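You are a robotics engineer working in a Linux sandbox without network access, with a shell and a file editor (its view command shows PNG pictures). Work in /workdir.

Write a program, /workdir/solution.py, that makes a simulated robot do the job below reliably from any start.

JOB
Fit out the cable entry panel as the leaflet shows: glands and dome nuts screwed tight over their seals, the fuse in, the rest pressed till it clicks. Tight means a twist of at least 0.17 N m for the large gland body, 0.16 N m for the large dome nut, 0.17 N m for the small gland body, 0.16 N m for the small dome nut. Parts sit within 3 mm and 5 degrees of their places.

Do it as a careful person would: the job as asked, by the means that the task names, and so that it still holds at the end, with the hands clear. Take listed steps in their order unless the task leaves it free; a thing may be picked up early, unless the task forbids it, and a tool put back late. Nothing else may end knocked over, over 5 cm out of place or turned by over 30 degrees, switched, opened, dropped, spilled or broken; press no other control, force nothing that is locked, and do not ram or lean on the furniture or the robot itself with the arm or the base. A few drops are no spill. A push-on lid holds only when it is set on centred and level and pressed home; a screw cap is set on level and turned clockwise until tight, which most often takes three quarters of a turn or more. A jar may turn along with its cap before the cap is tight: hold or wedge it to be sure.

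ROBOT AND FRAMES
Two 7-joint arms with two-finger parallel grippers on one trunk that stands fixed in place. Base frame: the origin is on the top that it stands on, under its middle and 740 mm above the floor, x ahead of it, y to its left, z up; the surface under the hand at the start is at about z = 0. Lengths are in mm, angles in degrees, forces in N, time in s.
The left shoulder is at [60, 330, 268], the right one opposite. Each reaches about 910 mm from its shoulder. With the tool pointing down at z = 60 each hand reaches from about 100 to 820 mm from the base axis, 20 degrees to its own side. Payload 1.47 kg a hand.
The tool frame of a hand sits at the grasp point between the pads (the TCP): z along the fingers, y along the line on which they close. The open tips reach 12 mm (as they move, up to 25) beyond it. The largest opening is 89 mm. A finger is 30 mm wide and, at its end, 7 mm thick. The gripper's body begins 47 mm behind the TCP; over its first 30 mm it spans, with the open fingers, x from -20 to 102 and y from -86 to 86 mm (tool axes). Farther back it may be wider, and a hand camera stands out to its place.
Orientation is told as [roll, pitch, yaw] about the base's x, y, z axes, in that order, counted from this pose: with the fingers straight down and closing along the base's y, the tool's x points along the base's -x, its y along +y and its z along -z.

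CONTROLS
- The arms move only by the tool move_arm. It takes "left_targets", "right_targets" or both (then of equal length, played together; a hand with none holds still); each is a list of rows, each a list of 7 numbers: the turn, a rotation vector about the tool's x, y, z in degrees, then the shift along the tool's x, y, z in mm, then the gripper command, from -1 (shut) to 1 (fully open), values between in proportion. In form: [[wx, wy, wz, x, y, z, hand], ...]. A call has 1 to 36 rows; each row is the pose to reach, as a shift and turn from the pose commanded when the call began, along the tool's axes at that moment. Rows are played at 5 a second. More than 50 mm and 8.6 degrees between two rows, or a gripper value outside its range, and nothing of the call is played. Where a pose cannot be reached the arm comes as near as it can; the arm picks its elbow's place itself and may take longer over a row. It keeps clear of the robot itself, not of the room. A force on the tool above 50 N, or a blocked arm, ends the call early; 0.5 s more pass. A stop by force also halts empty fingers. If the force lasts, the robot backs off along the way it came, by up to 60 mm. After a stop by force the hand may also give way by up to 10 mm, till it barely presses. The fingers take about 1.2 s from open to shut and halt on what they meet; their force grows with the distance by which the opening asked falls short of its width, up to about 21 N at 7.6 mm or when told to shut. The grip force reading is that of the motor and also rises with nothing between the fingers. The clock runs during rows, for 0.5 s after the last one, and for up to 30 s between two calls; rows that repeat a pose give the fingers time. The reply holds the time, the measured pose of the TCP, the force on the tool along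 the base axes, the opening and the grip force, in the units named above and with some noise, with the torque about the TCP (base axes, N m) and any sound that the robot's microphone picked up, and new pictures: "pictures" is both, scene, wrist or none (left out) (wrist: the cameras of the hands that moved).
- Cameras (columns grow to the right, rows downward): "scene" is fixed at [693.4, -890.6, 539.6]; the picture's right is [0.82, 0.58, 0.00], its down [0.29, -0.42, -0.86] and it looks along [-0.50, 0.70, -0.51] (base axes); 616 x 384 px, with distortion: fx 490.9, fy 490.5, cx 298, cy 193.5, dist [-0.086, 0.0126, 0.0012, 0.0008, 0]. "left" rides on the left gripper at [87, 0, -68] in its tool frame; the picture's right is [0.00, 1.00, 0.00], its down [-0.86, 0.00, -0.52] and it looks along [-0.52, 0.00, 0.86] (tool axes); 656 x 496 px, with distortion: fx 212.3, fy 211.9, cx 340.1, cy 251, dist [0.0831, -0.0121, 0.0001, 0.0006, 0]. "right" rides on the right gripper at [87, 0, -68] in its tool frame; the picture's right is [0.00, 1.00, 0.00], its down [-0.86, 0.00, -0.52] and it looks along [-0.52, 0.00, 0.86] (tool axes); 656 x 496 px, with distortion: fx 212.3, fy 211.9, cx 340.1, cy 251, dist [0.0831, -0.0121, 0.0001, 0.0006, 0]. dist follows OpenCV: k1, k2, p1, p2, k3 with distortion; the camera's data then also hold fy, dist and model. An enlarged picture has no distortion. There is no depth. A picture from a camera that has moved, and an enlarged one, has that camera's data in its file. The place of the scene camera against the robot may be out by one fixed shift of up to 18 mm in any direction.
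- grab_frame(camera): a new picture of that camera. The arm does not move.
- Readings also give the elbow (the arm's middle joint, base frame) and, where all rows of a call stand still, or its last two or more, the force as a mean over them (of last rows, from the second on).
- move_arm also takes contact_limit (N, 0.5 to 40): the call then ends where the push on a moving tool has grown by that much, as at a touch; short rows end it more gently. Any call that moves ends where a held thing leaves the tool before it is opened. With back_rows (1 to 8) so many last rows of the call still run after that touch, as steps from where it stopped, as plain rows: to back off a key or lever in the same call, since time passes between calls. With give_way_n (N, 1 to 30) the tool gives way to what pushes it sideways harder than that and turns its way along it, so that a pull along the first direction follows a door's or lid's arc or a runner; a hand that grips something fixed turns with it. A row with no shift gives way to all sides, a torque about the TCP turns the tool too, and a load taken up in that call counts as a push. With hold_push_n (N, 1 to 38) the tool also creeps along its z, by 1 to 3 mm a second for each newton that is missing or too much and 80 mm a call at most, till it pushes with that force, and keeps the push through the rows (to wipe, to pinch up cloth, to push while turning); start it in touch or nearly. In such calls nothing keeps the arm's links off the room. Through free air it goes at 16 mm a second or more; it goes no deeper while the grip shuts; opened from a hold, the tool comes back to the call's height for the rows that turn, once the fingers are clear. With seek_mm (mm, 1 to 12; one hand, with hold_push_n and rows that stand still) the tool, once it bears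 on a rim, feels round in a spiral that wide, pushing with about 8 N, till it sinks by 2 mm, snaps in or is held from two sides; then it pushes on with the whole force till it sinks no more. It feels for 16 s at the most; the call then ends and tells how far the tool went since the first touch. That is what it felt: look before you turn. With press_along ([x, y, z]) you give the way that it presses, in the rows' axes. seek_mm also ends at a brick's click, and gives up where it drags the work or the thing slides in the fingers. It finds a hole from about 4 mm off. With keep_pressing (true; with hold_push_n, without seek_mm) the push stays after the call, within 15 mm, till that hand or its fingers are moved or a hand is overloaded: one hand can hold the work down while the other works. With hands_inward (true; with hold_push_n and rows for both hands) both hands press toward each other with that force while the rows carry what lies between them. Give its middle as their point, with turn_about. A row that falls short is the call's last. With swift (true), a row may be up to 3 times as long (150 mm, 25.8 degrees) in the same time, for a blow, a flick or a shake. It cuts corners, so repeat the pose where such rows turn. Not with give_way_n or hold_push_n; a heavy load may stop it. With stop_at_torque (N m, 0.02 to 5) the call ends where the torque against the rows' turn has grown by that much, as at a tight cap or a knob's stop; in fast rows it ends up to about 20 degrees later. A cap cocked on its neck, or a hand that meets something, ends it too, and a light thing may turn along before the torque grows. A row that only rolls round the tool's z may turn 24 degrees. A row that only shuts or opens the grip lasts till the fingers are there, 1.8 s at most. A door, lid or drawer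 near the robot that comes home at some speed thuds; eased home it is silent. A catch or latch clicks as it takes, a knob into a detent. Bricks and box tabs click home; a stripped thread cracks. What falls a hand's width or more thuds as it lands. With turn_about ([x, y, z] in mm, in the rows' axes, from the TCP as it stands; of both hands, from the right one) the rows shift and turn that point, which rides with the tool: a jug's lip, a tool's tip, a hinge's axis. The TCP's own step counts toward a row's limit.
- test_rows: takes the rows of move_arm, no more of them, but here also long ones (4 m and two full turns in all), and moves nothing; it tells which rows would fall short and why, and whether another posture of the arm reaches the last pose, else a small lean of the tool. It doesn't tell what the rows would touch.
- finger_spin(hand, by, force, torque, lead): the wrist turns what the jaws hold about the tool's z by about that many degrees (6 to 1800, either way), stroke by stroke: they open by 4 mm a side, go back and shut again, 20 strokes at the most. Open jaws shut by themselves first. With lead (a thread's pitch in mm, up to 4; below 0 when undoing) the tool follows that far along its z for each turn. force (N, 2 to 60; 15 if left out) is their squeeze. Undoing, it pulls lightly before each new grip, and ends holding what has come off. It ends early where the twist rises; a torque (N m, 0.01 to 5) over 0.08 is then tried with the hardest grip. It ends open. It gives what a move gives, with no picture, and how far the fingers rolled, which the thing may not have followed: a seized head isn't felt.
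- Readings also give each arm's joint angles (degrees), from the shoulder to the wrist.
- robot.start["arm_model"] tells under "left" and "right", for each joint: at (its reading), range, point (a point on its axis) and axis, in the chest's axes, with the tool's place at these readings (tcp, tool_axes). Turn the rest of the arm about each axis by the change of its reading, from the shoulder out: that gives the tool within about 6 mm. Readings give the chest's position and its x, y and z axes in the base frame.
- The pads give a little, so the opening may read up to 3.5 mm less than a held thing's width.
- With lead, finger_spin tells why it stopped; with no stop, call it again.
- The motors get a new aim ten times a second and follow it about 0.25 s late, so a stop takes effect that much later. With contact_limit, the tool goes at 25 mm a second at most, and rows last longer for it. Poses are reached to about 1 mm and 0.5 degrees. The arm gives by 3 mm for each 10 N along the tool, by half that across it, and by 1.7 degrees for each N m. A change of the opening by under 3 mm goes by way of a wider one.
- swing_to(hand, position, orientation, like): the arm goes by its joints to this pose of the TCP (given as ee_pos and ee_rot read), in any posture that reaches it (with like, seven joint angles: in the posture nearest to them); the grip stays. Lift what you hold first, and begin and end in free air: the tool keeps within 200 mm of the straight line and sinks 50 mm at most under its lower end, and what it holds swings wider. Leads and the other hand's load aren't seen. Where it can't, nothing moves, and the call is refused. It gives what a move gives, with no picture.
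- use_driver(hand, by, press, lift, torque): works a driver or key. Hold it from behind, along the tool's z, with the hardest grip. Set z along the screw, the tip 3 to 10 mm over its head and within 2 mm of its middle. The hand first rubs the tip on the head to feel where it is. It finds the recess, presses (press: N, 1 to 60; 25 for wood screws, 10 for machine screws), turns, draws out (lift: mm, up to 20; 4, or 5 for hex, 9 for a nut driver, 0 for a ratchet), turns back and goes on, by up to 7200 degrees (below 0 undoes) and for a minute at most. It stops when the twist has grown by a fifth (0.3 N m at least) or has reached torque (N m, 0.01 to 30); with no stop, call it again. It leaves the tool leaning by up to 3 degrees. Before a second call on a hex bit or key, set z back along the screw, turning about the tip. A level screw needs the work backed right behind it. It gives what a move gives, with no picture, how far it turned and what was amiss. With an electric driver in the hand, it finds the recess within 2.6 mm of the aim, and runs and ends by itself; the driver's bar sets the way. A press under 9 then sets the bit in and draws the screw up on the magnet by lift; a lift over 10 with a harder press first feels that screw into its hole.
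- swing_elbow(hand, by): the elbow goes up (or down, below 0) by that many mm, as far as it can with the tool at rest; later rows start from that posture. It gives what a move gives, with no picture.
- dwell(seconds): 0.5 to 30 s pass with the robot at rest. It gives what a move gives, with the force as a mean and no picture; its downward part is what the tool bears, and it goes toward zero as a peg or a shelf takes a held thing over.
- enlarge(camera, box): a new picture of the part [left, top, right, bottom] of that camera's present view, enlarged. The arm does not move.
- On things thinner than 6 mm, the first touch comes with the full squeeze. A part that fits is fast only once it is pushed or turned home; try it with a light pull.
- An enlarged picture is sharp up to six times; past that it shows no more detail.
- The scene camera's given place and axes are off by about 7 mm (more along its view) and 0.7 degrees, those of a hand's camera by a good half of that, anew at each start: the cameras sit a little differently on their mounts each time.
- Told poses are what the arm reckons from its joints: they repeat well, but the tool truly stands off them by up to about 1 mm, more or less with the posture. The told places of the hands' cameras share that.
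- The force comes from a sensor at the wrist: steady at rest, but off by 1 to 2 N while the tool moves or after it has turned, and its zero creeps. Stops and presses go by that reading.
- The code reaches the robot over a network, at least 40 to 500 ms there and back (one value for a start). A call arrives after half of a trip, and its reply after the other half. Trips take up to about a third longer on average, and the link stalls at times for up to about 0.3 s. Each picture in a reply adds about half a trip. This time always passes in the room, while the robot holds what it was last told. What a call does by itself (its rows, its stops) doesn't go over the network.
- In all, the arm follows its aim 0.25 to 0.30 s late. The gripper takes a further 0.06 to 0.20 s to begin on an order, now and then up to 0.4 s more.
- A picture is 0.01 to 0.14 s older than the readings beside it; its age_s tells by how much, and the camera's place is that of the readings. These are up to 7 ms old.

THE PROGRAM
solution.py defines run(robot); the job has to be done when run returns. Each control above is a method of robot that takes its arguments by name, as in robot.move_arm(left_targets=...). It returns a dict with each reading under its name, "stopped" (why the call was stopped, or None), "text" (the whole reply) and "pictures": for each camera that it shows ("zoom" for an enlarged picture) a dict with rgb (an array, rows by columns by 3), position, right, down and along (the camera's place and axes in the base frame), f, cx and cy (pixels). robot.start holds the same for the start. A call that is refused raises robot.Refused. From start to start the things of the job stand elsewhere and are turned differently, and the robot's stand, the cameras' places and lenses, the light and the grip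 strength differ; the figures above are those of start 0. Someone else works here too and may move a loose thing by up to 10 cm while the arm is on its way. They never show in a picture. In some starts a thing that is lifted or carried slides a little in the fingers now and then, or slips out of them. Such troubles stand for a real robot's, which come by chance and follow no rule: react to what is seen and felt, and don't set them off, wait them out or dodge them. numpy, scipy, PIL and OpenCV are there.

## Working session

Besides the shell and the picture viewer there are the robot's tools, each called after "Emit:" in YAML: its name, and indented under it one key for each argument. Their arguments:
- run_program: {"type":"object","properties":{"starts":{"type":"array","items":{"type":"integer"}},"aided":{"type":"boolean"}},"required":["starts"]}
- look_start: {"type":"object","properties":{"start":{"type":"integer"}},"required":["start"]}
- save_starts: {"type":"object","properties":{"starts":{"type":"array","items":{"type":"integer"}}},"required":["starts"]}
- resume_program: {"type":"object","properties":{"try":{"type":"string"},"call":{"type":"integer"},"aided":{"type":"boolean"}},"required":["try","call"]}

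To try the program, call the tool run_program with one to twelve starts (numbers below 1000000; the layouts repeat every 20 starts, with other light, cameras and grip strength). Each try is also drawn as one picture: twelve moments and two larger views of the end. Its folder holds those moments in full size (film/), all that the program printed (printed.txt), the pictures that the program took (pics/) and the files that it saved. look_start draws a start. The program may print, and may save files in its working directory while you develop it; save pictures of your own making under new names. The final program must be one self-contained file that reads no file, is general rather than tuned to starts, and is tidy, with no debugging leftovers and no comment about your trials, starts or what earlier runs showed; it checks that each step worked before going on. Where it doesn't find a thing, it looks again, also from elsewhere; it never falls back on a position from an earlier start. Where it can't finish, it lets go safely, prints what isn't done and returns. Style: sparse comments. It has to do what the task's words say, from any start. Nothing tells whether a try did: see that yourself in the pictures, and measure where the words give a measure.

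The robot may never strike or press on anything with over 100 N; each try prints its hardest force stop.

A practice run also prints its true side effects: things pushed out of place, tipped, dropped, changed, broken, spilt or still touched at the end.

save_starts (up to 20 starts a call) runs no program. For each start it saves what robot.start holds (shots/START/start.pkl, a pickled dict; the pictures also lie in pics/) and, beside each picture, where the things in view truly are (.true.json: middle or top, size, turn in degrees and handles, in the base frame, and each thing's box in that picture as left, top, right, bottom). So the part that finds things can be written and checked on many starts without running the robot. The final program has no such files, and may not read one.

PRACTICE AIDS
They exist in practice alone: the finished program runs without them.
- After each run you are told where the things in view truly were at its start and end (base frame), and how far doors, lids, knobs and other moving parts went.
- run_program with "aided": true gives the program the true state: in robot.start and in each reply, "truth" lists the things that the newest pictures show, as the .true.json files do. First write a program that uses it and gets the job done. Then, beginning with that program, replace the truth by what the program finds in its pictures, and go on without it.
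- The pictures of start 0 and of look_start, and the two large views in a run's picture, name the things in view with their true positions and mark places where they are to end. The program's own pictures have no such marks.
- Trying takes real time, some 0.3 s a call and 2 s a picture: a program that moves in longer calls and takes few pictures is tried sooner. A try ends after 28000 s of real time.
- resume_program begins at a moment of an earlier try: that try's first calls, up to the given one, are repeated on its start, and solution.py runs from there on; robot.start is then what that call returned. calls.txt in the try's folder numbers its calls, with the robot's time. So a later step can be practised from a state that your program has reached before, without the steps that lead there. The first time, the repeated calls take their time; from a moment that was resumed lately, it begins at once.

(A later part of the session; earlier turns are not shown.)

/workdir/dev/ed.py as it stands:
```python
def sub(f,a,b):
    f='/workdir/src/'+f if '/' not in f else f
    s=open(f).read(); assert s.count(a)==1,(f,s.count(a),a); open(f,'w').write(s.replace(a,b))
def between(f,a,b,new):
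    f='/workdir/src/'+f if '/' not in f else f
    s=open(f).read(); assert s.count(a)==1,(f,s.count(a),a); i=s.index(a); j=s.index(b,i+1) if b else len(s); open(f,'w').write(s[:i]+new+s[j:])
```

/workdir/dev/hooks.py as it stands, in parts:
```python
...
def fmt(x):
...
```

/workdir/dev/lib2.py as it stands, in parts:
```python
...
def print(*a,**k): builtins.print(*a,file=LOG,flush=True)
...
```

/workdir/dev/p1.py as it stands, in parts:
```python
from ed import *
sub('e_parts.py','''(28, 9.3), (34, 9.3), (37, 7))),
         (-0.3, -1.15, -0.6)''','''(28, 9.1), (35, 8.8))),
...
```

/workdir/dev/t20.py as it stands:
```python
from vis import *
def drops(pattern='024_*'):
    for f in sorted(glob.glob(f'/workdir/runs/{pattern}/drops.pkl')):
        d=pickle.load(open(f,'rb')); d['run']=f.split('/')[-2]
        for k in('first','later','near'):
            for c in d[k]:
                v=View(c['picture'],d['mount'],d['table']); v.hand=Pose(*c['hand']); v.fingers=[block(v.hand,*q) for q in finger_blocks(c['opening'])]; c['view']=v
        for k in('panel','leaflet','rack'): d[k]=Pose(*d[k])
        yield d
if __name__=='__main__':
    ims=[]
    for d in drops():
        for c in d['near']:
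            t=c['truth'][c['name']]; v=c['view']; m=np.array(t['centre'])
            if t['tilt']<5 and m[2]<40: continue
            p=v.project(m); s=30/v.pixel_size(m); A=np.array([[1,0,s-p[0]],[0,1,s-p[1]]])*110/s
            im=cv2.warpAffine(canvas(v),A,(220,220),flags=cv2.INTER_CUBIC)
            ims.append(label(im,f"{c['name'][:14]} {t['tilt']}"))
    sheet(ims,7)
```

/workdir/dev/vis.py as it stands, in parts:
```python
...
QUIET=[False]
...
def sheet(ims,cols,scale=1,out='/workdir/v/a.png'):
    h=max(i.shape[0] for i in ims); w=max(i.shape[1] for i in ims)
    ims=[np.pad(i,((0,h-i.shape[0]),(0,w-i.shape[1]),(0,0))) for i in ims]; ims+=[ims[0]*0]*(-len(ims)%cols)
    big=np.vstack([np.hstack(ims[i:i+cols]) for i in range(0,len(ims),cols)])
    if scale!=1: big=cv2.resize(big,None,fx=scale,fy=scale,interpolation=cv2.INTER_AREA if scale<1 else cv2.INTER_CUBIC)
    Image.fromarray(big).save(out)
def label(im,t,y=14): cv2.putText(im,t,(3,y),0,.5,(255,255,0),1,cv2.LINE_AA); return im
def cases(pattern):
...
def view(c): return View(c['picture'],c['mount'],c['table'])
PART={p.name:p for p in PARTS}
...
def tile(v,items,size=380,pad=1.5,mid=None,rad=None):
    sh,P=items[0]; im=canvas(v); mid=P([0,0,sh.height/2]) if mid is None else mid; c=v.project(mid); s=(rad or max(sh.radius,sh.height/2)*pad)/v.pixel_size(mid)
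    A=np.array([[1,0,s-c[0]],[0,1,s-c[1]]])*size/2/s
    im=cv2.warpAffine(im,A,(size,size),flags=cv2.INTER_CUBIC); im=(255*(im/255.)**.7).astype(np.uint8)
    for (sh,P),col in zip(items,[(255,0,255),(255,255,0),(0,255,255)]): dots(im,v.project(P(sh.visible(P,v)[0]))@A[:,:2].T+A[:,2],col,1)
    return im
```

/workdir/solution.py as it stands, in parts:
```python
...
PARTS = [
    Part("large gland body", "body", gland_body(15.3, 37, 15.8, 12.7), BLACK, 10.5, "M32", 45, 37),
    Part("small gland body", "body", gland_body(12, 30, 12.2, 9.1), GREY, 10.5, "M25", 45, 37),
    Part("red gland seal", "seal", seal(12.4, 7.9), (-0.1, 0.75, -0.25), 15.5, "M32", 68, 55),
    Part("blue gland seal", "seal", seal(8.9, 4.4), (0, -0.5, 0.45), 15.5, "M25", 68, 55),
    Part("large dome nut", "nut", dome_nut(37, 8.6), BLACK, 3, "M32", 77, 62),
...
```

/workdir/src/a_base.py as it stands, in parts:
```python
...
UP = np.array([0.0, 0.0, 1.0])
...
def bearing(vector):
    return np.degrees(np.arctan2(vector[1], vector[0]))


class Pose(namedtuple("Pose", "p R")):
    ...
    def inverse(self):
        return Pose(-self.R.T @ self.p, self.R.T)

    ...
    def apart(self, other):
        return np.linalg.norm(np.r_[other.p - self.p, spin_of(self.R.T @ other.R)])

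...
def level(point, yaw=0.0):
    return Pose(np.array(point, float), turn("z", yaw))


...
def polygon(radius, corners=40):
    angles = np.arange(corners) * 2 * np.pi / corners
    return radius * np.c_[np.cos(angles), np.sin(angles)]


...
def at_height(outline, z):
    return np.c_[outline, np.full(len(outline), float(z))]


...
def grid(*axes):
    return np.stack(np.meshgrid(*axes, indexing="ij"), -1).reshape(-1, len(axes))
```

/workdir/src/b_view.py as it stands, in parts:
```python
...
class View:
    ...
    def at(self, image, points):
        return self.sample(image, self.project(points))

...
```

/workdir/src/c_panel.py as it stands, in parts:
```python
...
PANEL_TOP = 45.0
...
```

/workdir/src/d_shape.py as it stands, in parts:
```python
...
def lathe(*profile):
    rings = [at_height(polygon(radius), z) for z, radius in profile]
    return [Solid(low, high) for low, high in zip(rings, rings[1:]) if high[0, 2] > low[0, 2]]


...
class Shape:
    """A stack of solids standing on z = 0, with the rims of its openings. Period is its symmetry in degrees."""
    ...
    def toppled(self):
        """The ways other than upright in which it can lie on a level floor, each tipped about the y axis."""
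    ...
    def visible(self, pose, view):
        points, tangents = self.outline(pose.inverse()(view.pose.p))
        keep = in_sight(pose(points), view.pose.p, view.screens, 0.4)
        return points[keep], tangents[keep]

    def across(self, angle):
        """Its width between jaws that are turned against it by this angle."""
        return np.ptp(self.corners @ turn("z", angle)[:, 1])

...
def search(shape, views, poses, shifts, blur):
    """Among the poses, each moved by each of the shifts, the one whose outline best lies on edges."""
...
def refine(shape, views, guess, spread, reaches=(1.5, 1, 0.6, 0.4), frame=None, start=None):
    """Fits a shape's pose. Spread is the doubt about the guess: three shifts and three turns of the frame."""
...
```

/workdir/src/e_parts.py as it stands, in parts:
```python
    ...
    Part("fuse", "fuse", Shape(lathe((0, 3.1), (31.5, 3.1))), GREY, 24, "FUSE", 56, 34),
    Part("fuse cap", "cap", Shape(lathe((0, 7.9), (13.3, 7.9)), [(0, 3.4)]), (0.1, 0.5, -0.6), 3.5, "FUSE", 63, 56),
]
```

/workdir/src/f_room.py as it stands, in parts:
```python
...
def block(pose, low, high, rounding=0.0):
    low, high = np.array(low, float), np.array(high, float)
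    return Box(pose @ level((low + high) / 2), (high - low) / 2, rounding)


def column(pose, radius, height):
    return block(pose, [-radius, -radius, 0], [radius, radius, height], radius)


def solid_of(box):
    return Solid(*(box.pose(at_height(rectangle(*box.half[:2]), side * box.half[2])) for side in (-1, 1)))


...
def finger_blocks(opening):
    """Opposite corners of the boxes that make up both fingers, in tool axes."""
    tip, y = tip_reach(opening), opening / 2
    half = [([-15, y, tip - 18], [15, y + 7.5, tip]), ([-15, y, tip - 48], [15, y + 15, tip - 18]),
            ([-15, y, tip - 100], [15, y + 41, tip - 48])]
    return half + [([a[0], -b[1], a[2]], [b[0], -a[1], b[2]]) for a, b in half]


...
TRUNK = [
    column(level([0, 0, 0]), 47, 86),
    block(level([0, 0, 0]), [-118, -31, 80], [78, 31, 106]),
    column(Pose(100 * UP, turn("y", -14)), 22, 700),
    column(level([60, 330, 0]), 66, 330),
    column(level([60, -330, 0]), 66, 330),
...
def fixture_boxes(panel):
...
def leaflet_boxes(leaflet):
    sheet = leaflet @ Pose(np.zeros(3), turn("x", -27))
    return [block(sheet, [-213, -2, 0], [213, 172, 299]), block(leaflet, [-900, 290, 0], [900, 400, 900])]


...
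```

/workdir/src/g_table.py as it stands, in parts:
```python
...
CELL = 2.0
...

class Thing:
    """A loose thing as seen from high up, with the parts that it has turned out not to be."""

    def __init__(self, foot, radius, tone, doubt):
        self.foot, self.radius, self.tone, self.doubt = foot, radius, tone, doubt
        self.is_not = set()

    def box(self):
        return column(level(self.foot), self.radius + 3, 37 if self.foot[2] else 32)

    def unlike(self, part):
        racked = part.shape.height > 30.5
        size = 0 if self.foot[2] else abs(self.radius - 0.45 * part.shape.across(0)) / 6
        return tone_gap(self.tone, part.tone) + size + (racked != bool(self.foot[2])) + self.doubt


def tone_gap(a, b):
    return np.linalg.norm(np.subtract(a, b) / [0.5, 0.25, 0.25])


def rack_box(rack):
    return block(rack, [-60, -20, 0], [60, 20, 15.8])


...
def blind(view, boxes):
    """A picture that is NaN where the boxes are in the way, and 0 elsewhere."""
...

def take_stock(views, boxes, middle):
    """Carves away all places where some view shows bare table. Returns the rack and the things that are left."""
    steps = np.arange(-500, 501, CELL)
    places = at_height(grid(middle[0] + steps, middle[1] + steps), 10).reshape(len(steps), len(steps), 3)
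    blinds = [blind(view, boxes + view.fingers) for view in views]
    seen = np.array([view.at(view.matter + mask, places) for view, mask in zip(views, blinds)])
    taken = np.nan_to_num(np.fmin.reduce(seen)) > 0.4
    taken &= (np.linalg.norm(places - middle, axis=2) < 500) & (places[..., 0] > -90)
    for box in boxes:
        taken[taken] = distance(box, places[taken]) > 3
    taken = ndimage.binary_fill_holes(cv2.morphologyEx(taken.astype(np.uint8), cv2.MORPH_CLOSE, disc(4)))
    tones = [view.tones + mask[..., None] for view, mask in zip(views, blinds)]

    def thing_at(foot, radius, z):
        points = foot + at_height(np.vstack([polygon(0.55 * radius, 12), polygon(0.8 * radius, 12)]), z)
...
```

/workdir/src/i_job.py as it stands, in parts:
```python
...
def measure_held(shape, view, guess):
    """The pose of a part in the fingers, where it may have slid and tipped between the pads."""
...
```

View /workdir/v/a.png

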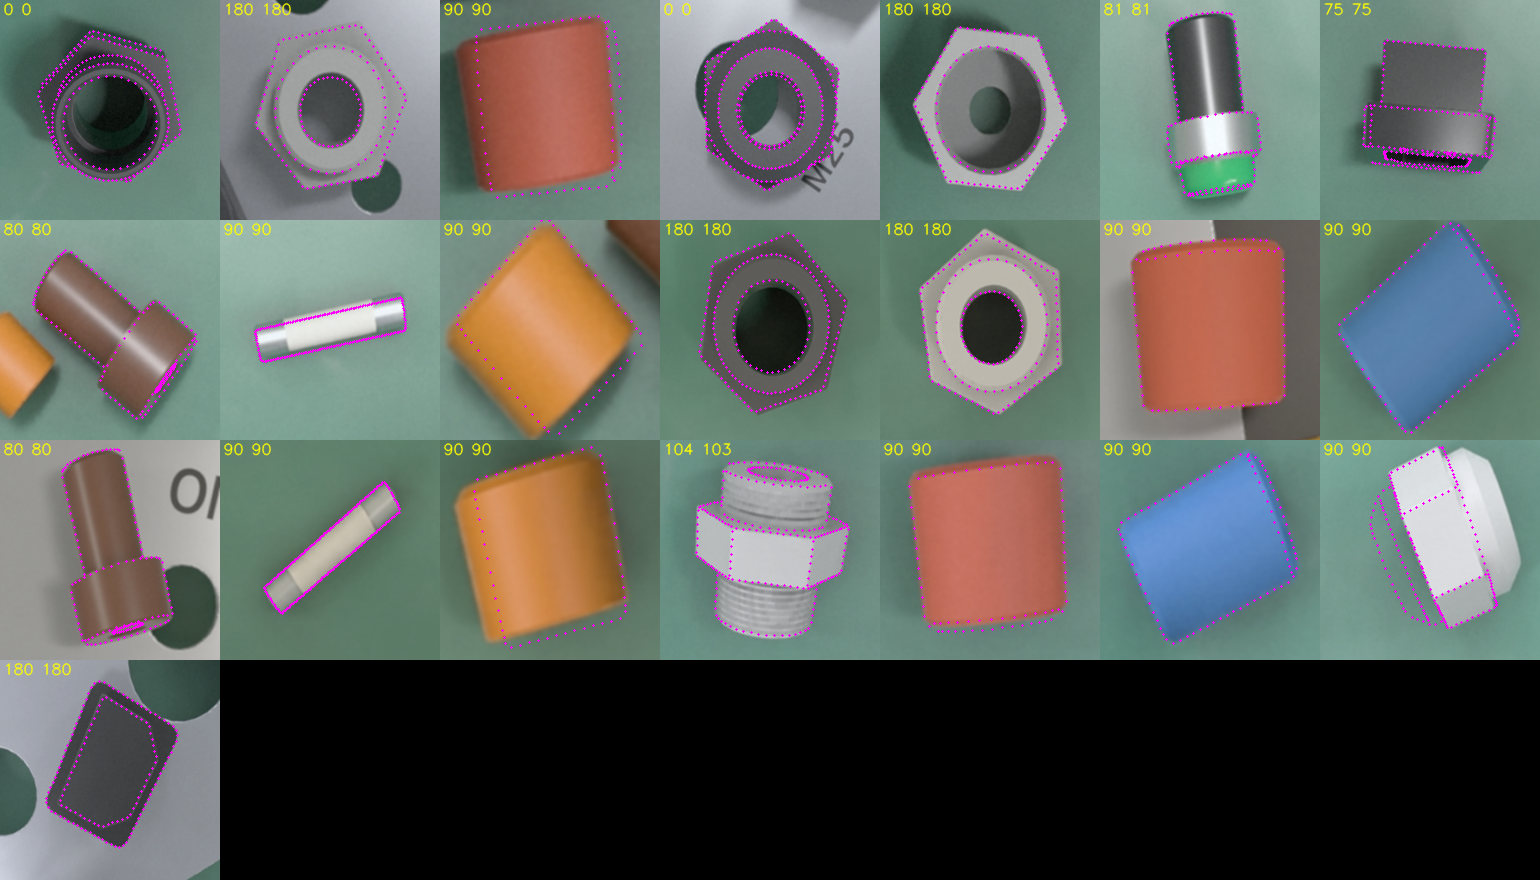

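```bash
cd /workdir/dev; python3 - <<'E'
from ed import *
sub('e_parts.py','''Shape(lathe((0, 7.9), (13.3, 7.9)), [(0, 3.4)])''','''Shape(lathe((0, 7.9), (13.2, 7.9), (14, 7.1)), [(0, 3.4)])''')
E
cat > t22.py <<'E'
from t20 import *
UPRIGHT=level([0,0,0])
def rec(part,view,foot,reach,rest,yaws):
    shape, steps = part.shape, np.linspace(-reach, reach, 2 * int(reach / 0.9) + 1)
    poses=[level(foot,yaw)@rest for yaw in yaws]
    pose,sc=search(shape,[view],poses,grid(steps,steps,[0]),0.7)
    pose,support=refine(shape,[view],pose,[2,2,1,0,0,4 if len(yaws)>1 else 0],frame=pose@rest.inverse())
    n=len(shape.visible(pose,view)[0])
    return pose,support,(support-0.2)*np.sqrt(n)
def hyps(p):
    sh=p.shape
    for rest in [UPRIGHT]+sh.toppled():
        if 20<rest.tilt<160:
            for q in range(0,360,90): yield rest,range(q,q+90,6)
        elif rest.tilt<20 or p.kind not in('seal','fuse'): yield rest,range(0,sh.period or 1,6)
if __name__=='__main__':
  rng=np.random.default_rng(0); ims=[]
  for d in drops():
    for c in d['near']:
        t=c['truth'][c['name']]; v=c['view']; m=np.array(t['centre']); p=PART[c['name']]
        if t['tilt']<5 and m[2]<40 and p.kind not in('body','cap'): continue
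        foot=np.r_[m[:2]+rng.uniform(-4,4,2),45. if m[2]>44 else 0]
        t0=time.time()
        R=sorted([rec(p,v,foot,9,*h) for h in hyps(p)],key=lambda r:-r[2]); P=R[0][0]
        print(d['run'][-3:],c['name'][:12].ljust(12),t['tilt'],'|',' '.join(f"{x[0].tilt:.0f}@{bearing(x[0].R[:,2]):.0f}:{x[1]:.2f}/{x[2]:.1f}" for x in R[:4]),'| e',fmt((P([0,0,p.shape.height/2])-m).round(1)),f'{time.time()-t0:.1f}s')
        ims.append(label(tile(v,[(p.shape,P)],200),f"{t['tilt']} {P.tilt:.0f}"))
  sheet(ims,8)
E
python3 t22.py
```

```text
140 large gland  0 | 0@0:0.78/9.1 180@10:0.58/6.1 68@-12:0.30/1.8 68@-163:0.30/1.7 | e [-0.3,-0.6,-0.9] 2.2s
140 small gland  180 | 180@32:0.41/2.6 0@0:0.29/1.1 90@139:0.24/0.5 69@-137:0.22/0.2 | e [-0.1,-0.1,-0.6] 1.6s
140 red gland se 90 | 90@51:0.77/4.8 90@-129:0.59/3.3 90@140:0.56/3.1 90@-43:0.30/0.8 | e [0.5,0.3,0.6] 0.2s
140 large dome n 0 | 0@0:0.86/11.5 180@18:0.25/0.7 90@77:0.24/0.6 90@-96:0.17/-0.4 | e [-0.6,0.0,0.6] 0.7s
140 small dome n 180 | 180@19:0.83/6.7 134@146:0.25/0.8 90@80:0.24/0.6 90@138:0.23/0.4 | e [0.1,-0.1,1.7] 1.1s
140 green indica 81 | 81@-179:0.62/5.0 90@-179:0.48/3.2 180@-0:0.33/1.2 90@92:0.30/1.2 | e [0.6,-0.6,-1.0] 0.7s
140 mains inlet  75 | 75@-161:0.62/6.2 90@-162:0.55/4.2 75@-161:0.45/3.9 90@-161:0.46/3.4 | e [-0.1,-0.2,0.1] 3.8s
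140 fuse holder  80 | 80@-145:0.69/6.0 90@-145:0.58/4.1 80@126:0.34/1.7 90@35:0.33/1.4 | e [0.0,-1.0,0.4] 0.7s
140 fuse         90 | 90@-94:0.70/6.9 90@86:0.70/6.9 90@-91:0.56/5.0 90@88:0.44/3.3 | e [-1.3,-0.3,-0.5] 0.4s
140 fuse cap     90 | 90@29:0.88/5.8 90@-151:0.49/2.5 90@-61:0.47/2.3 90@119:0.43/2.0 | e [-0.1,-0.5,0.1] 0.3s
147 large gland  180 | 180@43:0.48/4.0 0@0:0.27/0.9 90@48:0.17/-0.4 68@42:0.17/-0.6 | e [0.6,-0.0,-0.9] 2.1s
147 small gland  180 | 180@57:0.60/4.9 0@0:0.31/1.4 90@55:0.23/0.4 90@-125:0.21/0.2 | e [-0.8,0.1,-1.6] 1.6s
147 red gland se 90 | 90@-52:0.78/4.9 90@128:0.58/3.2 90@37:0.40/1.7 90@-143:0.36/1.4 | e [0.5,-0.6,1.2] 0.2s
147 blue gland s 90 | 90@-62:0.76/5.2 90@118:0.62/3.9 90@-152:0.38/1.7 90@28:0.35/1.4 | e [0.3,-0.7,0.7] 0.2s
147 fuse holder  80 | 80@161:0.70/6.1 90@161:0.49/3.2 80@-17:0.37/2.0 90@-109:0.31/1.1 | e [0.4,-0.3,-0.0] 0.6s
147 fuse         90 | 90@-88:0.95/10.5 90@92:0.95/10.5 90@87:0.42/3.1 90@-93:0.40/2.8 | e [-0.3,0.1,-0.6] 0.4s
147 fuse cap     90 | 90@20:0.90/6.0 90@-155:0.45/2.1 90@109:0.43/1.9 90@-70:0.41/1.8 | e [-0.2,0.4,0.3] 0.2s
150 small gland  104 | 103@142:0.77/8.8 103@-37:0.41/3.3 90@-38:0.45/3.2 69@143:0.35/2.4 | e [0.5,0.8,1.3] 1.5s
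150 red gland se 90 | 90@-22:0.79/5.0 90@158:0.59/3.3 90@68:0.43/2.0 90@-113:0.42/1.9 | e [0.1,0.7,0.8] 0.2s
150 blue gland s 90 | 90@-15:0.78/5.4 90@165:0.78/5.3 90@-106:0.34/1.3 90@75:0.33/1.2 | e [0.4,1.0,0.5] 0.2s
150 small dome n 90 | 90@55:0.53/4.5 90@-125:0.49/3.9 90@-35:0.18/-0.2 180@25:0.17/-0.3 | e [0.1,-0.1,1.8] 1.0s
150 mains inlet  180 | 180@-13:0.85/7.7 90@-104:0.35/1.8 0@0:0.33/1.6 90@-104:0.33/1.5 | e [1.1,0.6,-0.3] 3.5s
```

View /workdir/v/a.png

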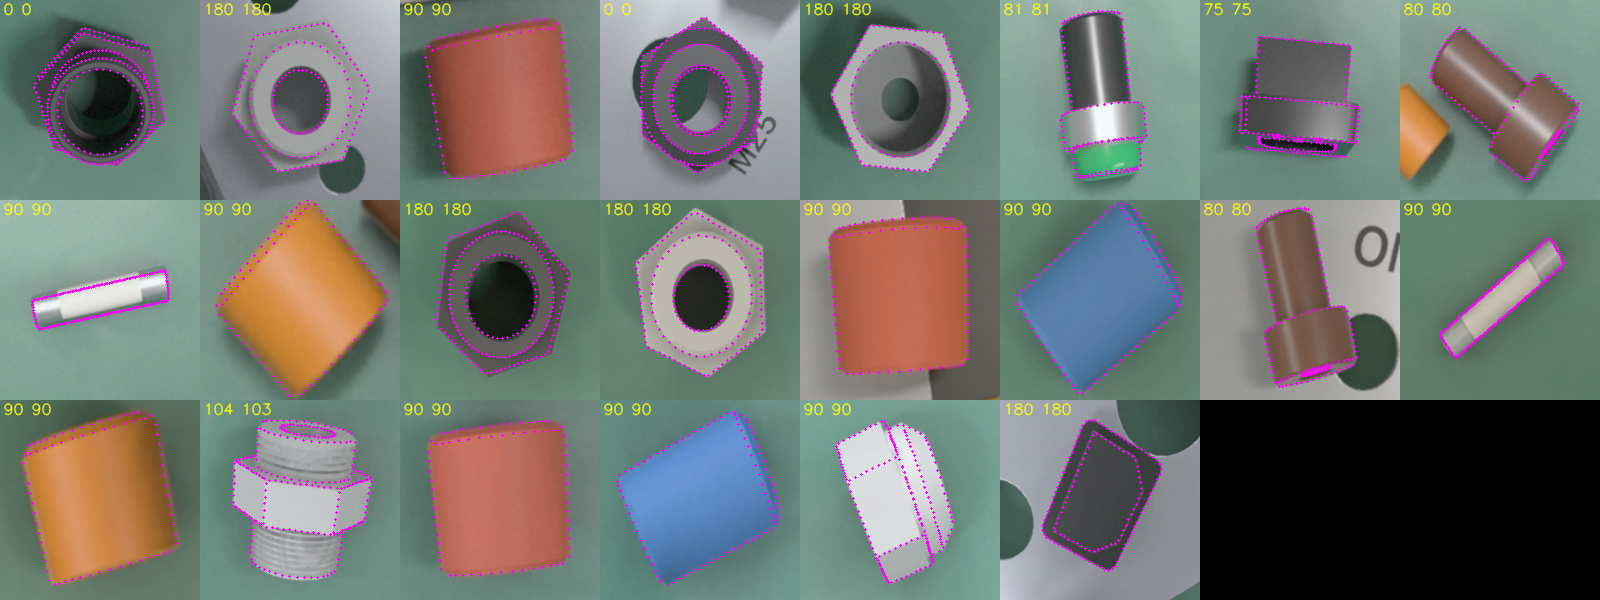

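```bash
cd /workdir/dev; cat > t23.py <<'E'
from t22 import *
for d in drops():
    for c in d['near']:
        t=c['truth'][c['name']]; v=c['view']; m=np.array(t['centre']); p=PART[c['name']]
        if p.kind!='seal' or t['tilt']<5: continue
        foot=np.r_[m[:2],45. if m[2]>44 else 0]
        P=sorted([rec(p,v,foot,3,*h) for h in hyps(p)],key=lambda r:-r[2])[0][0]; r=p.shape.radius
        out={}
        for a in (0.01,0.7,1.1,1.5,2):
            for b in (0.01,0.7,1.1,1.5,2):
                sh=Shape(lathe((0,r-a),(a,r),(22-b,r),(22,r-b)))
                out[a,b]=refine(sh,[v],P,[1,1,1,1,1,0],(1,.6,.4,.25))[1]
        print(c['name'],t['yaw'],round(bearing(P.R[:,2])),[(k,round(x,2)) for k,x in sorted(out.items(),key=lambda kv:-kv[1])[:5]])
old=Shape(lathe((0,7.9),(13.3,7.9))); new=PART['fuse cap'].shape
for c in cases('023_*'):
    if c['name']!='fuse cap': continue
    v=view(c); v.hand=c['hand']; v.fingers=[block(v.hand,*q) for q in finger_blocks(c['opening'])]; v.screens=[solid_of(b) for b in v.fingers]
    if c['tag']=='held':
        g=v.hand@Pose(*c['extra'][0]); a,sa=measure_held(old,v,g); b,sb=measure_held(new,v,g)
        print(c['run'],'held',fmt([sa,sb]),fmt(v.hand.R.T@(a.p-g.p)),fmt(v.hand.R.T@(b.p-a.p)))
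    if c['tag']=='placed':
        g=Pose(*c['extra']); o=[]
        for sh in(old,new):
            pose,_=search(sh,[v],[g],np.outer(np.arange(-1.2,10,.4),UP),.5); pose,s=refine(sh,[v],pose,[.3,.3,1.5,0,0,0],(1,.6,.4)); o+=[pose.p[2]-56,s]
        print(c['run'],'placed',fmt(o),c['truth']['centre'][2])
E
python3 t23.py
```

```text
red gland seal -39.0 -129 [((1.1, 0.01), np.float64(0.94)), ((0.01, 0.01), np.float64(0.92)), ((0.01, 1.1), np.float64(0.85)), ((1.1, 1.1), np.float64(0.84)), ((0.7, 0.01), np.float64(0.83))]
red gland seal 38.0 -52 [((0.01, 1.1), np.float64(0.95)), ((0.01, 0.01), np.float64(0.93)), ((1.1, 1.1), np.float64(0.85)), ((1.1, 0.01), np.float64(0.85)), ((0.01, 0.7), np.float64(0.83))]
blue gland seal -152.0 -62 [((1.1, 1.1), np.float64(0.94)), ((0.01, 1.1), np.float64(0.93)), ((1.1, 0.01), np.float64(0.88)), ((1.1, 0.7), np.float64(0.87)), ((0.01, 0.01), np.float64(0.86))]
red gland seal -112.0 -22 [((0.01, 1.1), np.float64(0.95)), ((0.01, 0.01), np.float64(0.92)), ((1.1, 1.1), np.float64(0.92)), ((1.1, 0.01), np.float64(0.91)), ((0.7, 1.1), np.float64(0.9))]
blue gland seal -105.0 -15 [((0.01, 1.1), np.float64(0.92)), ((1.1, 1.1), np.float64(0.88)), ((0.01, 0.01), np.float64(0.87)), ((0.7, 1.1), np.float64(0.87)), ((1.1, 0.01), np.float64(0.86))]
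023_start113 held [0.85,0.8] [-0.31,0.06,-0.18] [0.11,-0.0,-0.07]
023_start113 placed [2.16,0.78,2.31,0.78] 64.0
023_start113 placed [0.15,0.78,0.28,0.82] 63.0
023_start115 held [0.85,0.82] [-0.27,0.08,-0.12] [0.09,0.02,-0.07]
023_start115 placed [1.35,0.72,1.44,0.77] 64.0
023_start115 placed [0.43,0.72,0.58,0.78] 63.0
023_start117 held [0.8,0.8] [-0.15,0.38,-0.06] [0.06,-0.0,-0.07]
023_start117 placed [1.84,0.79,1.93,0.8] 64.0
023_start117 placed [0.52,0.77,0.63,0.8] 63.0
023_start119 held [0.7,0.78] [-0.07,0.12,-0.04] [0.04,0.01,-0.01]
023_start119 placed [1.25,0.66,1.39,0.76] 64.0
023_start119 placed [-0.29,0.69,-0.21,0.8] 63.0
023_start125 held [0.8,0.75] [-0.35,0.19,-0.22] [0.12,0.05,-0.06]
023_start125 placed [2.03,0.78,2.08,0.81] 64.0
023_start125 placed [0.49,0.73,0.64,0.78] 63.0
023_start128 held [0.82,0.76] [-0.33,0.05,-0.18] [0.09,-0.02,-0.08]
023_start128 placed [1.51,0.76,1.64,0.79] 64.0
023_start128 placed [0.66,0.83,0.72,0.75] 63.0
023_start131 held [0.84,0.78] [0.11,0.12,0.22] [0.08,0.02,-0.08]
023_start131 placed [1.78,0.76,1.99,0.76] 64.0
023_start131 placed [0.41,0.77,0.57,0.76] 63.0
023_start132 held [0.85,0.82] [-0.41,0.09,-0.26] [0.12,-0.0,-0.06]
023_start132 placed [1.73,0.74,1.83,0.83] 64.0
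023_start132 placed [0.6,0.75,0.68,0.82] 63.0
```

```bash
cd /workdir/dev; cat > t24.py <<'E'
from t20 import *
ims=[]
for d in drops():
    panel=d['panel']; T=d['later'][-1]['truth']
    pts=panel(at_height(grid(np.arange(-160,161,CELL),np.arange(-62,63,CELL)),6)).reshape(161,63,3)
    ch=[]
    for a,b in zip(d['first'],d['later']):
        a,b=a['view'],b['view']
        x=b.at(b.tones+blind(b,b.fingers)[...,None],pts)-a.at(a.tones,pts)
        x-=np.nanmedian(x,axis=(0,1))
        ch.append(np.linalg.norm(x,axis=2))
    ch=np.array(ch); mn=np.fmin.reduce(ch); md=np.nanmedian(ch,0)
    b=d['later'][0]['view']
    row=[np.nan_to_num(b.at(b.rgb,pts)).astype(np.uint8)]+[np.dstack([np.clip(np.nan_to_num(x)*600,0,255).astype(np.uint8)]*3) for x in list(ch)+[mn,md]]
    ims+=[np.ascontiguousarray(r) for r in row]
    print([(n,panel.inverse()(t['centre']).round()) for n,t in T.items() if t['centre'][2]>44 and n!='leaflet'])
sheet([np.hstack(ims[k:k+7]) for k in range(0,len(ims),7)],3,1.3)
E
python3 t24.py 2>&1 | grep -v Warn
```

```text
[('large dome nut', array([-16.,  -7.,  11.])), ('small gland body', array([34., -0., 16.]))]
[('red gland seal', array([131.,  34.,  12.])), ('fuse holder', array([20., 35.,  9.]))]
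[('mains inlet', array([-51.,  18.,  14.]))]
```

View /workdir/v/a.png

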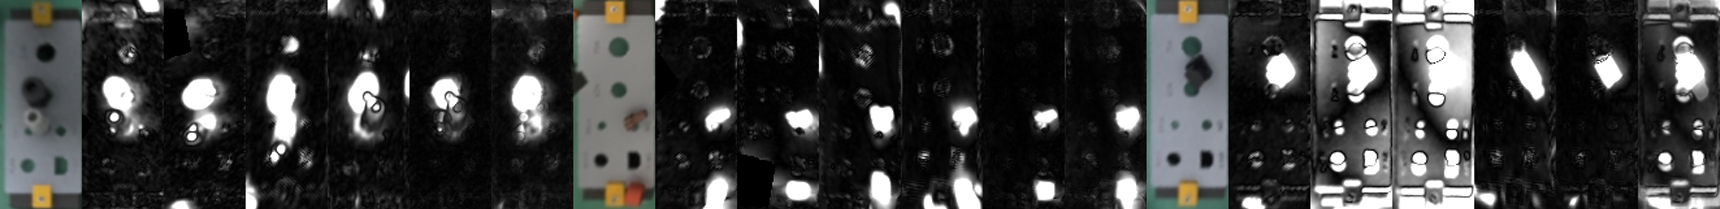

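```bash
cd /workdir/dev; python3 - <<'E'
from ed import *
between('g_table.py','class Thing:','def tone_gap','''class Thing:
    """A loose thing as seen from high up, with the parts that it has turned out not to be."""

    def __init__(self, foot, radius, tone, doubt, stray=False):
        self.foot, self.radius, self.tone, self.doubt, self.stray = foot, radius, tone, doubt, stray
        self.racked = 0 < foot[2] < 10
        self.is_not = set()

    def box(self):
        return column(level(self.foot), self.radius + 3, 37 if self.racked or self.stray else 32)

    def unlike(self, part):
        colour = tone_gap(self.tone, part.tone)
        size = 0 if self.racked else abs(self.radius - 0.45 * part.shape.across(0)) / 6
        standing = colour + size + (self.racked != (part.shape.height > 30.5))
        # A thing that was not there before may have fallen and lie in any way.
        return self.doubt + (min(standing, 0.5 + min(colour, 3) / 2) if self.stray else standing)


''')
between('g_table.py','def take_stock','    taken = np.nan_to_num(np.fmin','''def table_map(middle, z):
    steps = np.arange(-500, 501, CELL)
    return at_height(grid(middle[0] + steps, middle[1] + steps), z).reshape(len(steps), len(steps), 3)


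def take_stock(views, boxes, middle):
    """Carves away all places where some view shows bare table. Returns the rack and the things that are left."""
    places = table_map(middle, 10)
    blinds = [blind(view, boxes + view.fingers) for view in views]
    seen = np.array([view.at(view.matter + mask, places) for view, mask in zip(views, blinds)])
''')
open('/workdir/src/g_table.py','a').write('''

def patches(maps, places, floor, views):
    """Things where most of the maps show something."""
    count = np.isfinite(maps).sum(0)
    signal = cv2.GaussianBlur(np.nansum(maps, axis=0) / np.maximum(count, 2), (0, 0), 1.5)
    things = []
    while signal.max() > 0.3 and len(things) < 12:
        near = np.linalg.norm(places - places[np.unravel_index(signal.argmax(), signal.shape)], axis=2) < 24
        centre = np.average(places[near], axis=0, weights=signal[near] ** 2)
        samples = np.vstack([view.at(view.tones, centre + at_height(polygon(3, 6), 0)) for view in views] + [np.zeros(3)])
        things.append(Thing(np.r_[centre[:2], floor], 16, np.nanmedian(samples, axis=0), 1.5 - signal.max(), True))
        signal[near] = 0
    return things


def flat_things(views, boxes, middle):
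    """What may lie on the table and is too low to be carved out."""
    places = table_map(middle, 3)
    maps = np.array([view.at(view.matter + blind(view, boxes + view.fingers), places) for view in views])
    maps[:, (np.linalg.norm(places - middle, axis=2) > 450) | (places[..., 0] < 0)] = 0
    return patches(maps, places, 0, views)


def things_on(panel, views, first_views, boxes):
    """What may lie on the panel, going by pictures from the same places that were taken while it was bare."""
    places = panel(at_height(grid(np.arange(-80, 81) * CELL, np.arange(-30, 31) * CELL), 6)).reshape(161, 61, 3)
    maps = [np.full(places.shape[:2], np.nan)]
    for view, first in zip(views, first_views):
        if view.pose.apart(first.pose) < 6:
            change = view.at(view.tones + blind(view, boxes + view.fingers)[..., None], places) - first.at(first.tones, places)
            change -= np.median(np.nan_to_num(change), axis=(0, 1))
            maps.append(np.clip(np.linalg.norm(change, axis=2) / 0.3, 0, 1))
    return patches(np.array(maps), places, PANEL_TOP, views)
''')
E
cat > t25.py <<'E'
from t20 import *
QUIET[0]=True
for d in drops():
    panel=d['panel']; T=d['later'][-1]['truth']; V=[c['view'] for c in d['later']]; F=[c['view'] for c in d['first']]
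    boxes=TRUNK+fixture_boxes(panel)+leaflet_boxes(d['leaflet'])
    t0=time.time(); rack,things=take_stock(V,boxes,panel.p)
    flat=flat_things(V,boxes+[t.box() for t in things]+[rack_box(rack)],panel.p); on=things_on(panel,V,F,[])
    print(d['run'],len(things),len(flat),len(on),f'{time.time()-t0:.1f}s')
    for t in things: t.stray=True
    for p in PARTS:
        c=np.array(T[p.name]['centre']); best=min(things+flat+on,key=lambda t:np.linalg.norm((t.foot-c)[:2]))
        print('  ',p.name[:12].ljust(12),T[p.name]['tilt'],c[2],'flat' if best in flat else 'on' if best in on else 'T',f'err {np.linalg.norm((best.foot-c)[:2]):.1f} r{best.radius:.0f} unlike {best.unlike(p):.1f} doubt {best.doubt:.1f}')
    print('  flat',[(fmt(t.foot[:2].round()),round(t.doubt,2)) for t in flat]); print('  on',[(fmt(panel.inverse()(t.foot)[:2].round()),round(t.doubt,2)) for t in on])
E
python3 t25.py 2>&1 | sed 's/np.float64//g'
```

```text
024_start140 18 11 12 1.8s
   large gland  0 16.0 T err 3.8 r15 unlike 0.4 doubt 0.0
   small gland  180 61.0 on err 13.6 r16 unlike 1.6 doubt 0.7
   red gland se 90 12.0 T err 3.2 r15 unlike 0.6 doubt 0.0
   blue gland s 0 11.0 T err 0.5 r8 unlike 0.5 doubt 0.0
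   large dome n 0 56.0 on err 8.2 r16 unlike 0.8 doubt 0.5
   small dome n 180 11.0 T err 0.5 r15 unlike 0.8 doubt 0.0
   green indica 81 11.0 T err 6.8 r7 unlike 2.0 doubt 0.0
   mains inlet  75 13.0 T err 3.9 r9 unlike 0.5 doubt 0.0
   fuse holder  80 9.0 T err 6.6 r11 unlike 0.7 doubt 0.0
   white gromme 0 9.0 T err 0.8 r15 unlike 0.6 doubt 0.0
   fuse         90 3.0 flat err 1.4 r16 unlike 1.4 doubt 0.7
   fuse cap     90 8.0 T err 2.2 r7 unlike 0.5 doubt 0.0
  flat [('[609.0,-478.0]', (0.66)), ('[440.0,-148.0]', (1.1)), ('[448.0,-177.0]', (1.11)), ('[142.0,-106.0]', (1.11)), ('[191.0,-58.0]', (1.12)), ('[129.0,-122.0]', (1.16)), ('[198.0,78.0]', (1.16)), ('[90.0,-562.0]', (1.17)), ('[99.0,-540.0]', (1.17)), ('[361.0,-12.0]', (1.18)), ('[462.0,-479.0]', (1.2))]
  on [('[-23.0,-11.0]', (0.5)), ('[4.0,-9.0]', (0.5)), ('[-22.0,14.0]', (0.53)), ('[22.0,9.0]', (0.61)), ('[41.0,-12.0]', (0.67)), ('[45.0,14.0]', (0.74)), ('[-54.0,-1.0]', (0.92)), ('[-144.0,-52.0]', (0.96)), ('[-145.0,15.0]', (0.99)), ('[152.0,-47.0]', (1.0)), ('[-85.0,5.0]', (1.06)), ('[-10.0,-42.0]', (1.13))]
024_start147 12 3 12 1.4s
   large gland  180 16.0 T err 1.3 r15 unlike 0.7 doubt 0.0
   small gland  180 16.0 T err 0.7 r14 unlike 0.8 doubt 0.0
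   red gland se 90 57.0 on err 1.2 r16 unlike 1.2 doubt 0.5
   blue gland s 90 9.0 T err 0.4 r9 unlike 0.4 doubt 0.0
   large dome n 0 11.0 T err 1.1 r16 unlike 0.4 doubt 0.0
   small dome n 0 11.0 T err 0.4 r15 unlike 0.6 doubt 0.0
   green indica 0 18.0 flat err 1.4 r16 unlike 2.9 doubt 0.9
   mains inlet  0 14.0 T err 6.8 r13 unlike 0.7 doubt 0.0
   fuse holder  80 54.0 on err 2.1 r16 unlike 1.2 doubt 0.5
   white gromme 0 9.0 T err 0.5 r14 unlike 0.4 doubt 0.0
   fuse         90 3.0 flat err 0.4 r16 unlike 1.5 doubt 0.7
   fuse cap     90 8.0 T err 1.1 r11 unlike 1.3 doubt 0.0
  flat [('[391.0,98.0]', (0.73)), ('[321.0,22.0]', (0.94)), ('[518.0,96.0]', (1.17))]
  on [('[133.0,34.0]', (0.5)), ('[21.0,33.0]', (0.5)), ('[156.0,41.0]', (0.74)), ('[105.0,30.0]', (0.84)), ('[15.0,53.0]', (0.85)), ('[131.0,59.0]', (0.89)), ('[44.0,46.0]', (0.94)), ('[-148.0,52.0]', (1.04)), ('[148.0,-16.0]', (1.09)), ('[153.0,8.0]', (1.11)), ('[123.0,3.0]', (1.12)), ('[-100.0,-57.0]', (1.16))]
024_start150 13 5 12 1.4s
   large gland  180 16.0 T err 5.8 r17 unlike 0.6 doubt 0.0
   small gland  104 15.0 T err 1.4 r16 unlike 0.8 doubt 0.0
   red gland se 90 12.0 T err 9.5 r17 unlike 1.3 doubt 0.0
   blue gland s 90 9.0 T err 1.6 r10 unlike 0.5 doubt 0.0
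   large dome n 0 11.0 T err 0.9 r17 unlike 0.2 doubt 0.0
   small dome n 90 15.0 T err 0.8 r12 unlike 0.4 doubt 0.0
   green indica 0 22.0 T err 9.3 r8 unlike 2.0 doubt 0.0
   mains inlet  180 59.0 on err 1.2 r16 unlike 1.7 doubt 0.5
   fuse holder  0 20.0 T err 10.2 r8 unlike 0.5 doubt 0.0
   white gromme 0 9.0 T err 1.1 r15 unlike 0.8 doubt 0.0
   fuse         0 20.0 T err 9.1 r3 unlike 0.9 doubt 0.0
   fuse cap     0 7.0 T err 1.8 r10 unlike 1.1 doubt 0.0
  flat [('[528.0,107.0]', (1.1)), ('[480.0,49.0]', (1.12)), ('[488.0,125.0]', (1.14)), ('[452.0,9.0]', (1.17)), ('[464.0,29.0]', (1.17))]
  on [('[-52.0,18.0]', (0.5)), ('[148.0,-35.0]', (0.55)), ('[-25.0,26.0]', (0.58)), ('[-75.0,5.0]', (0.62)), ('[-41.0,45.0]', (0.74)), ('[-78.0,31.0]', (0.85)), ('[154.0,-7.0]', (0.93)), ('[-12.0,42.0]', (0.95)), ('[134.0,-57.0]', (1.0)), ('[-41.0,-9.0]', (1.06)), ('[91.0,32.0]', (1.07)), ('[83.0,-23.0]', (1.08))]
```

```bash
cd /workdir/dev; python3 - <<'E'
from ed import *
between('g_table.py','def patches','        centre = np.average','''def patches(maps, places, floor, views):
    """Things where all of the maps, or all but one or two, show something."""
    lowest = np.sort(maps, axis=0)[:3]
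    signal = cv2.GaussianBlur(np.nansum(lowest, axis=0) / np.maximum(np.isfinite(lowest).sum(0), 2), (0, 0), 1.5)
    things = []
    while signal.max() > 0.35 and len(things) < 6:
        reach = np.linalg.norm(places - places[np.unravel_index(signal.argmax(), signal.shape)], axis=2)
        near = reach < 28
''')
sub('g_table.py','''        signal[near] = 0''','''        signal[np.linalg.norm(places - centre, axis=2) < 32] = 0''')
sub('g_table.py','''        reach = np.linalg.norm(places - places[np.unravel_index(signal.argmax(), signal.shape)], axis=2)
        near = reach < 28
''','''        near = np.linalg.norm(places - places[np.unravel_index(signal.argmax(), signal.shape)], axis=2) < 28
''')
sub('g_table.py','weights=signal[near] ** 2','weights=signal[near] ** 3')
E
python3 t25.py 2>&1 | sed 's/np.float64//g' | grep -v " T err"
```

```text
024_start140 18 4 6 1.4s
   small gland  180 61.0 on err 12.4 r16 unlike 1.6 doubt 0.6
   large dome n 0 56.0 on err 4.8 r16 unlike 0.7 doubt 0.5
   fuse         90 3.0 flat err 1.5 r16 unlike 1.5 doubt 0.7
  flat [('[609.0,-479.0]', (0.69)), ('[441.0,-150.0]', (1.1)), ('[141.0,-108.0]', (1.11)), ('[191.0,-59.0]', (1.12))]
  on [('[-20.0,-9.0]', (0.5)), ('[22.0,3.0]', (0.64)), ('[51.0,-15.0]', (0.98)), ('[-140.0,-52.0]', (0.98)), ('[5.0,-32.0]', (1.06)), ('[-142.0,13.0]', (1.14))]
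024_start147 12 2 4 1.1s
   red gland se 90 57.0 on err 1.9 r16 unlike 1.2 doubt 0.5
   green indica 0 18.0 flat err 0.6 r16 unlike 3.1 doubt 1.1
   fuse holder  80 54.0 on err 1.2 r16 unlike 1.2 doubt 0.5
   fuse         90 3.0 flat err 0.4 r16 unlike 1.5 doubt 0.8
  flat [('[391.0,98.0]', (0.76)), ('[321.0,22.0]', (1.07))]
  on [('[133.0,34.0]', (0.5)), ('[21.0,34.0]', (0.5)), ('[159.0,56.0]', (1.07)), ('[147.0,-19.0]', (1.09))]
024_start150 13 3 6 1.2s
   mains inlet  180 59.0 on err 1.2 r16 unlike 1.7 doubt 0.5
  flat [('[529.0,106.0]', (1.11)), ('[480.0,48.0]', (1.12)), ('[486.0,123.0]', (1.15))]
  on [('[-52.0,18.0]', (0.5)), ('[148.0,-34.0]', (0.55)), ('[-20.0,36.0]', (0.87)), ('[-85.0,3.0]', (0.96)), ('[90.0,32.0]', (1.07)), ('[83.0,-23.0]', (1.08))]
```

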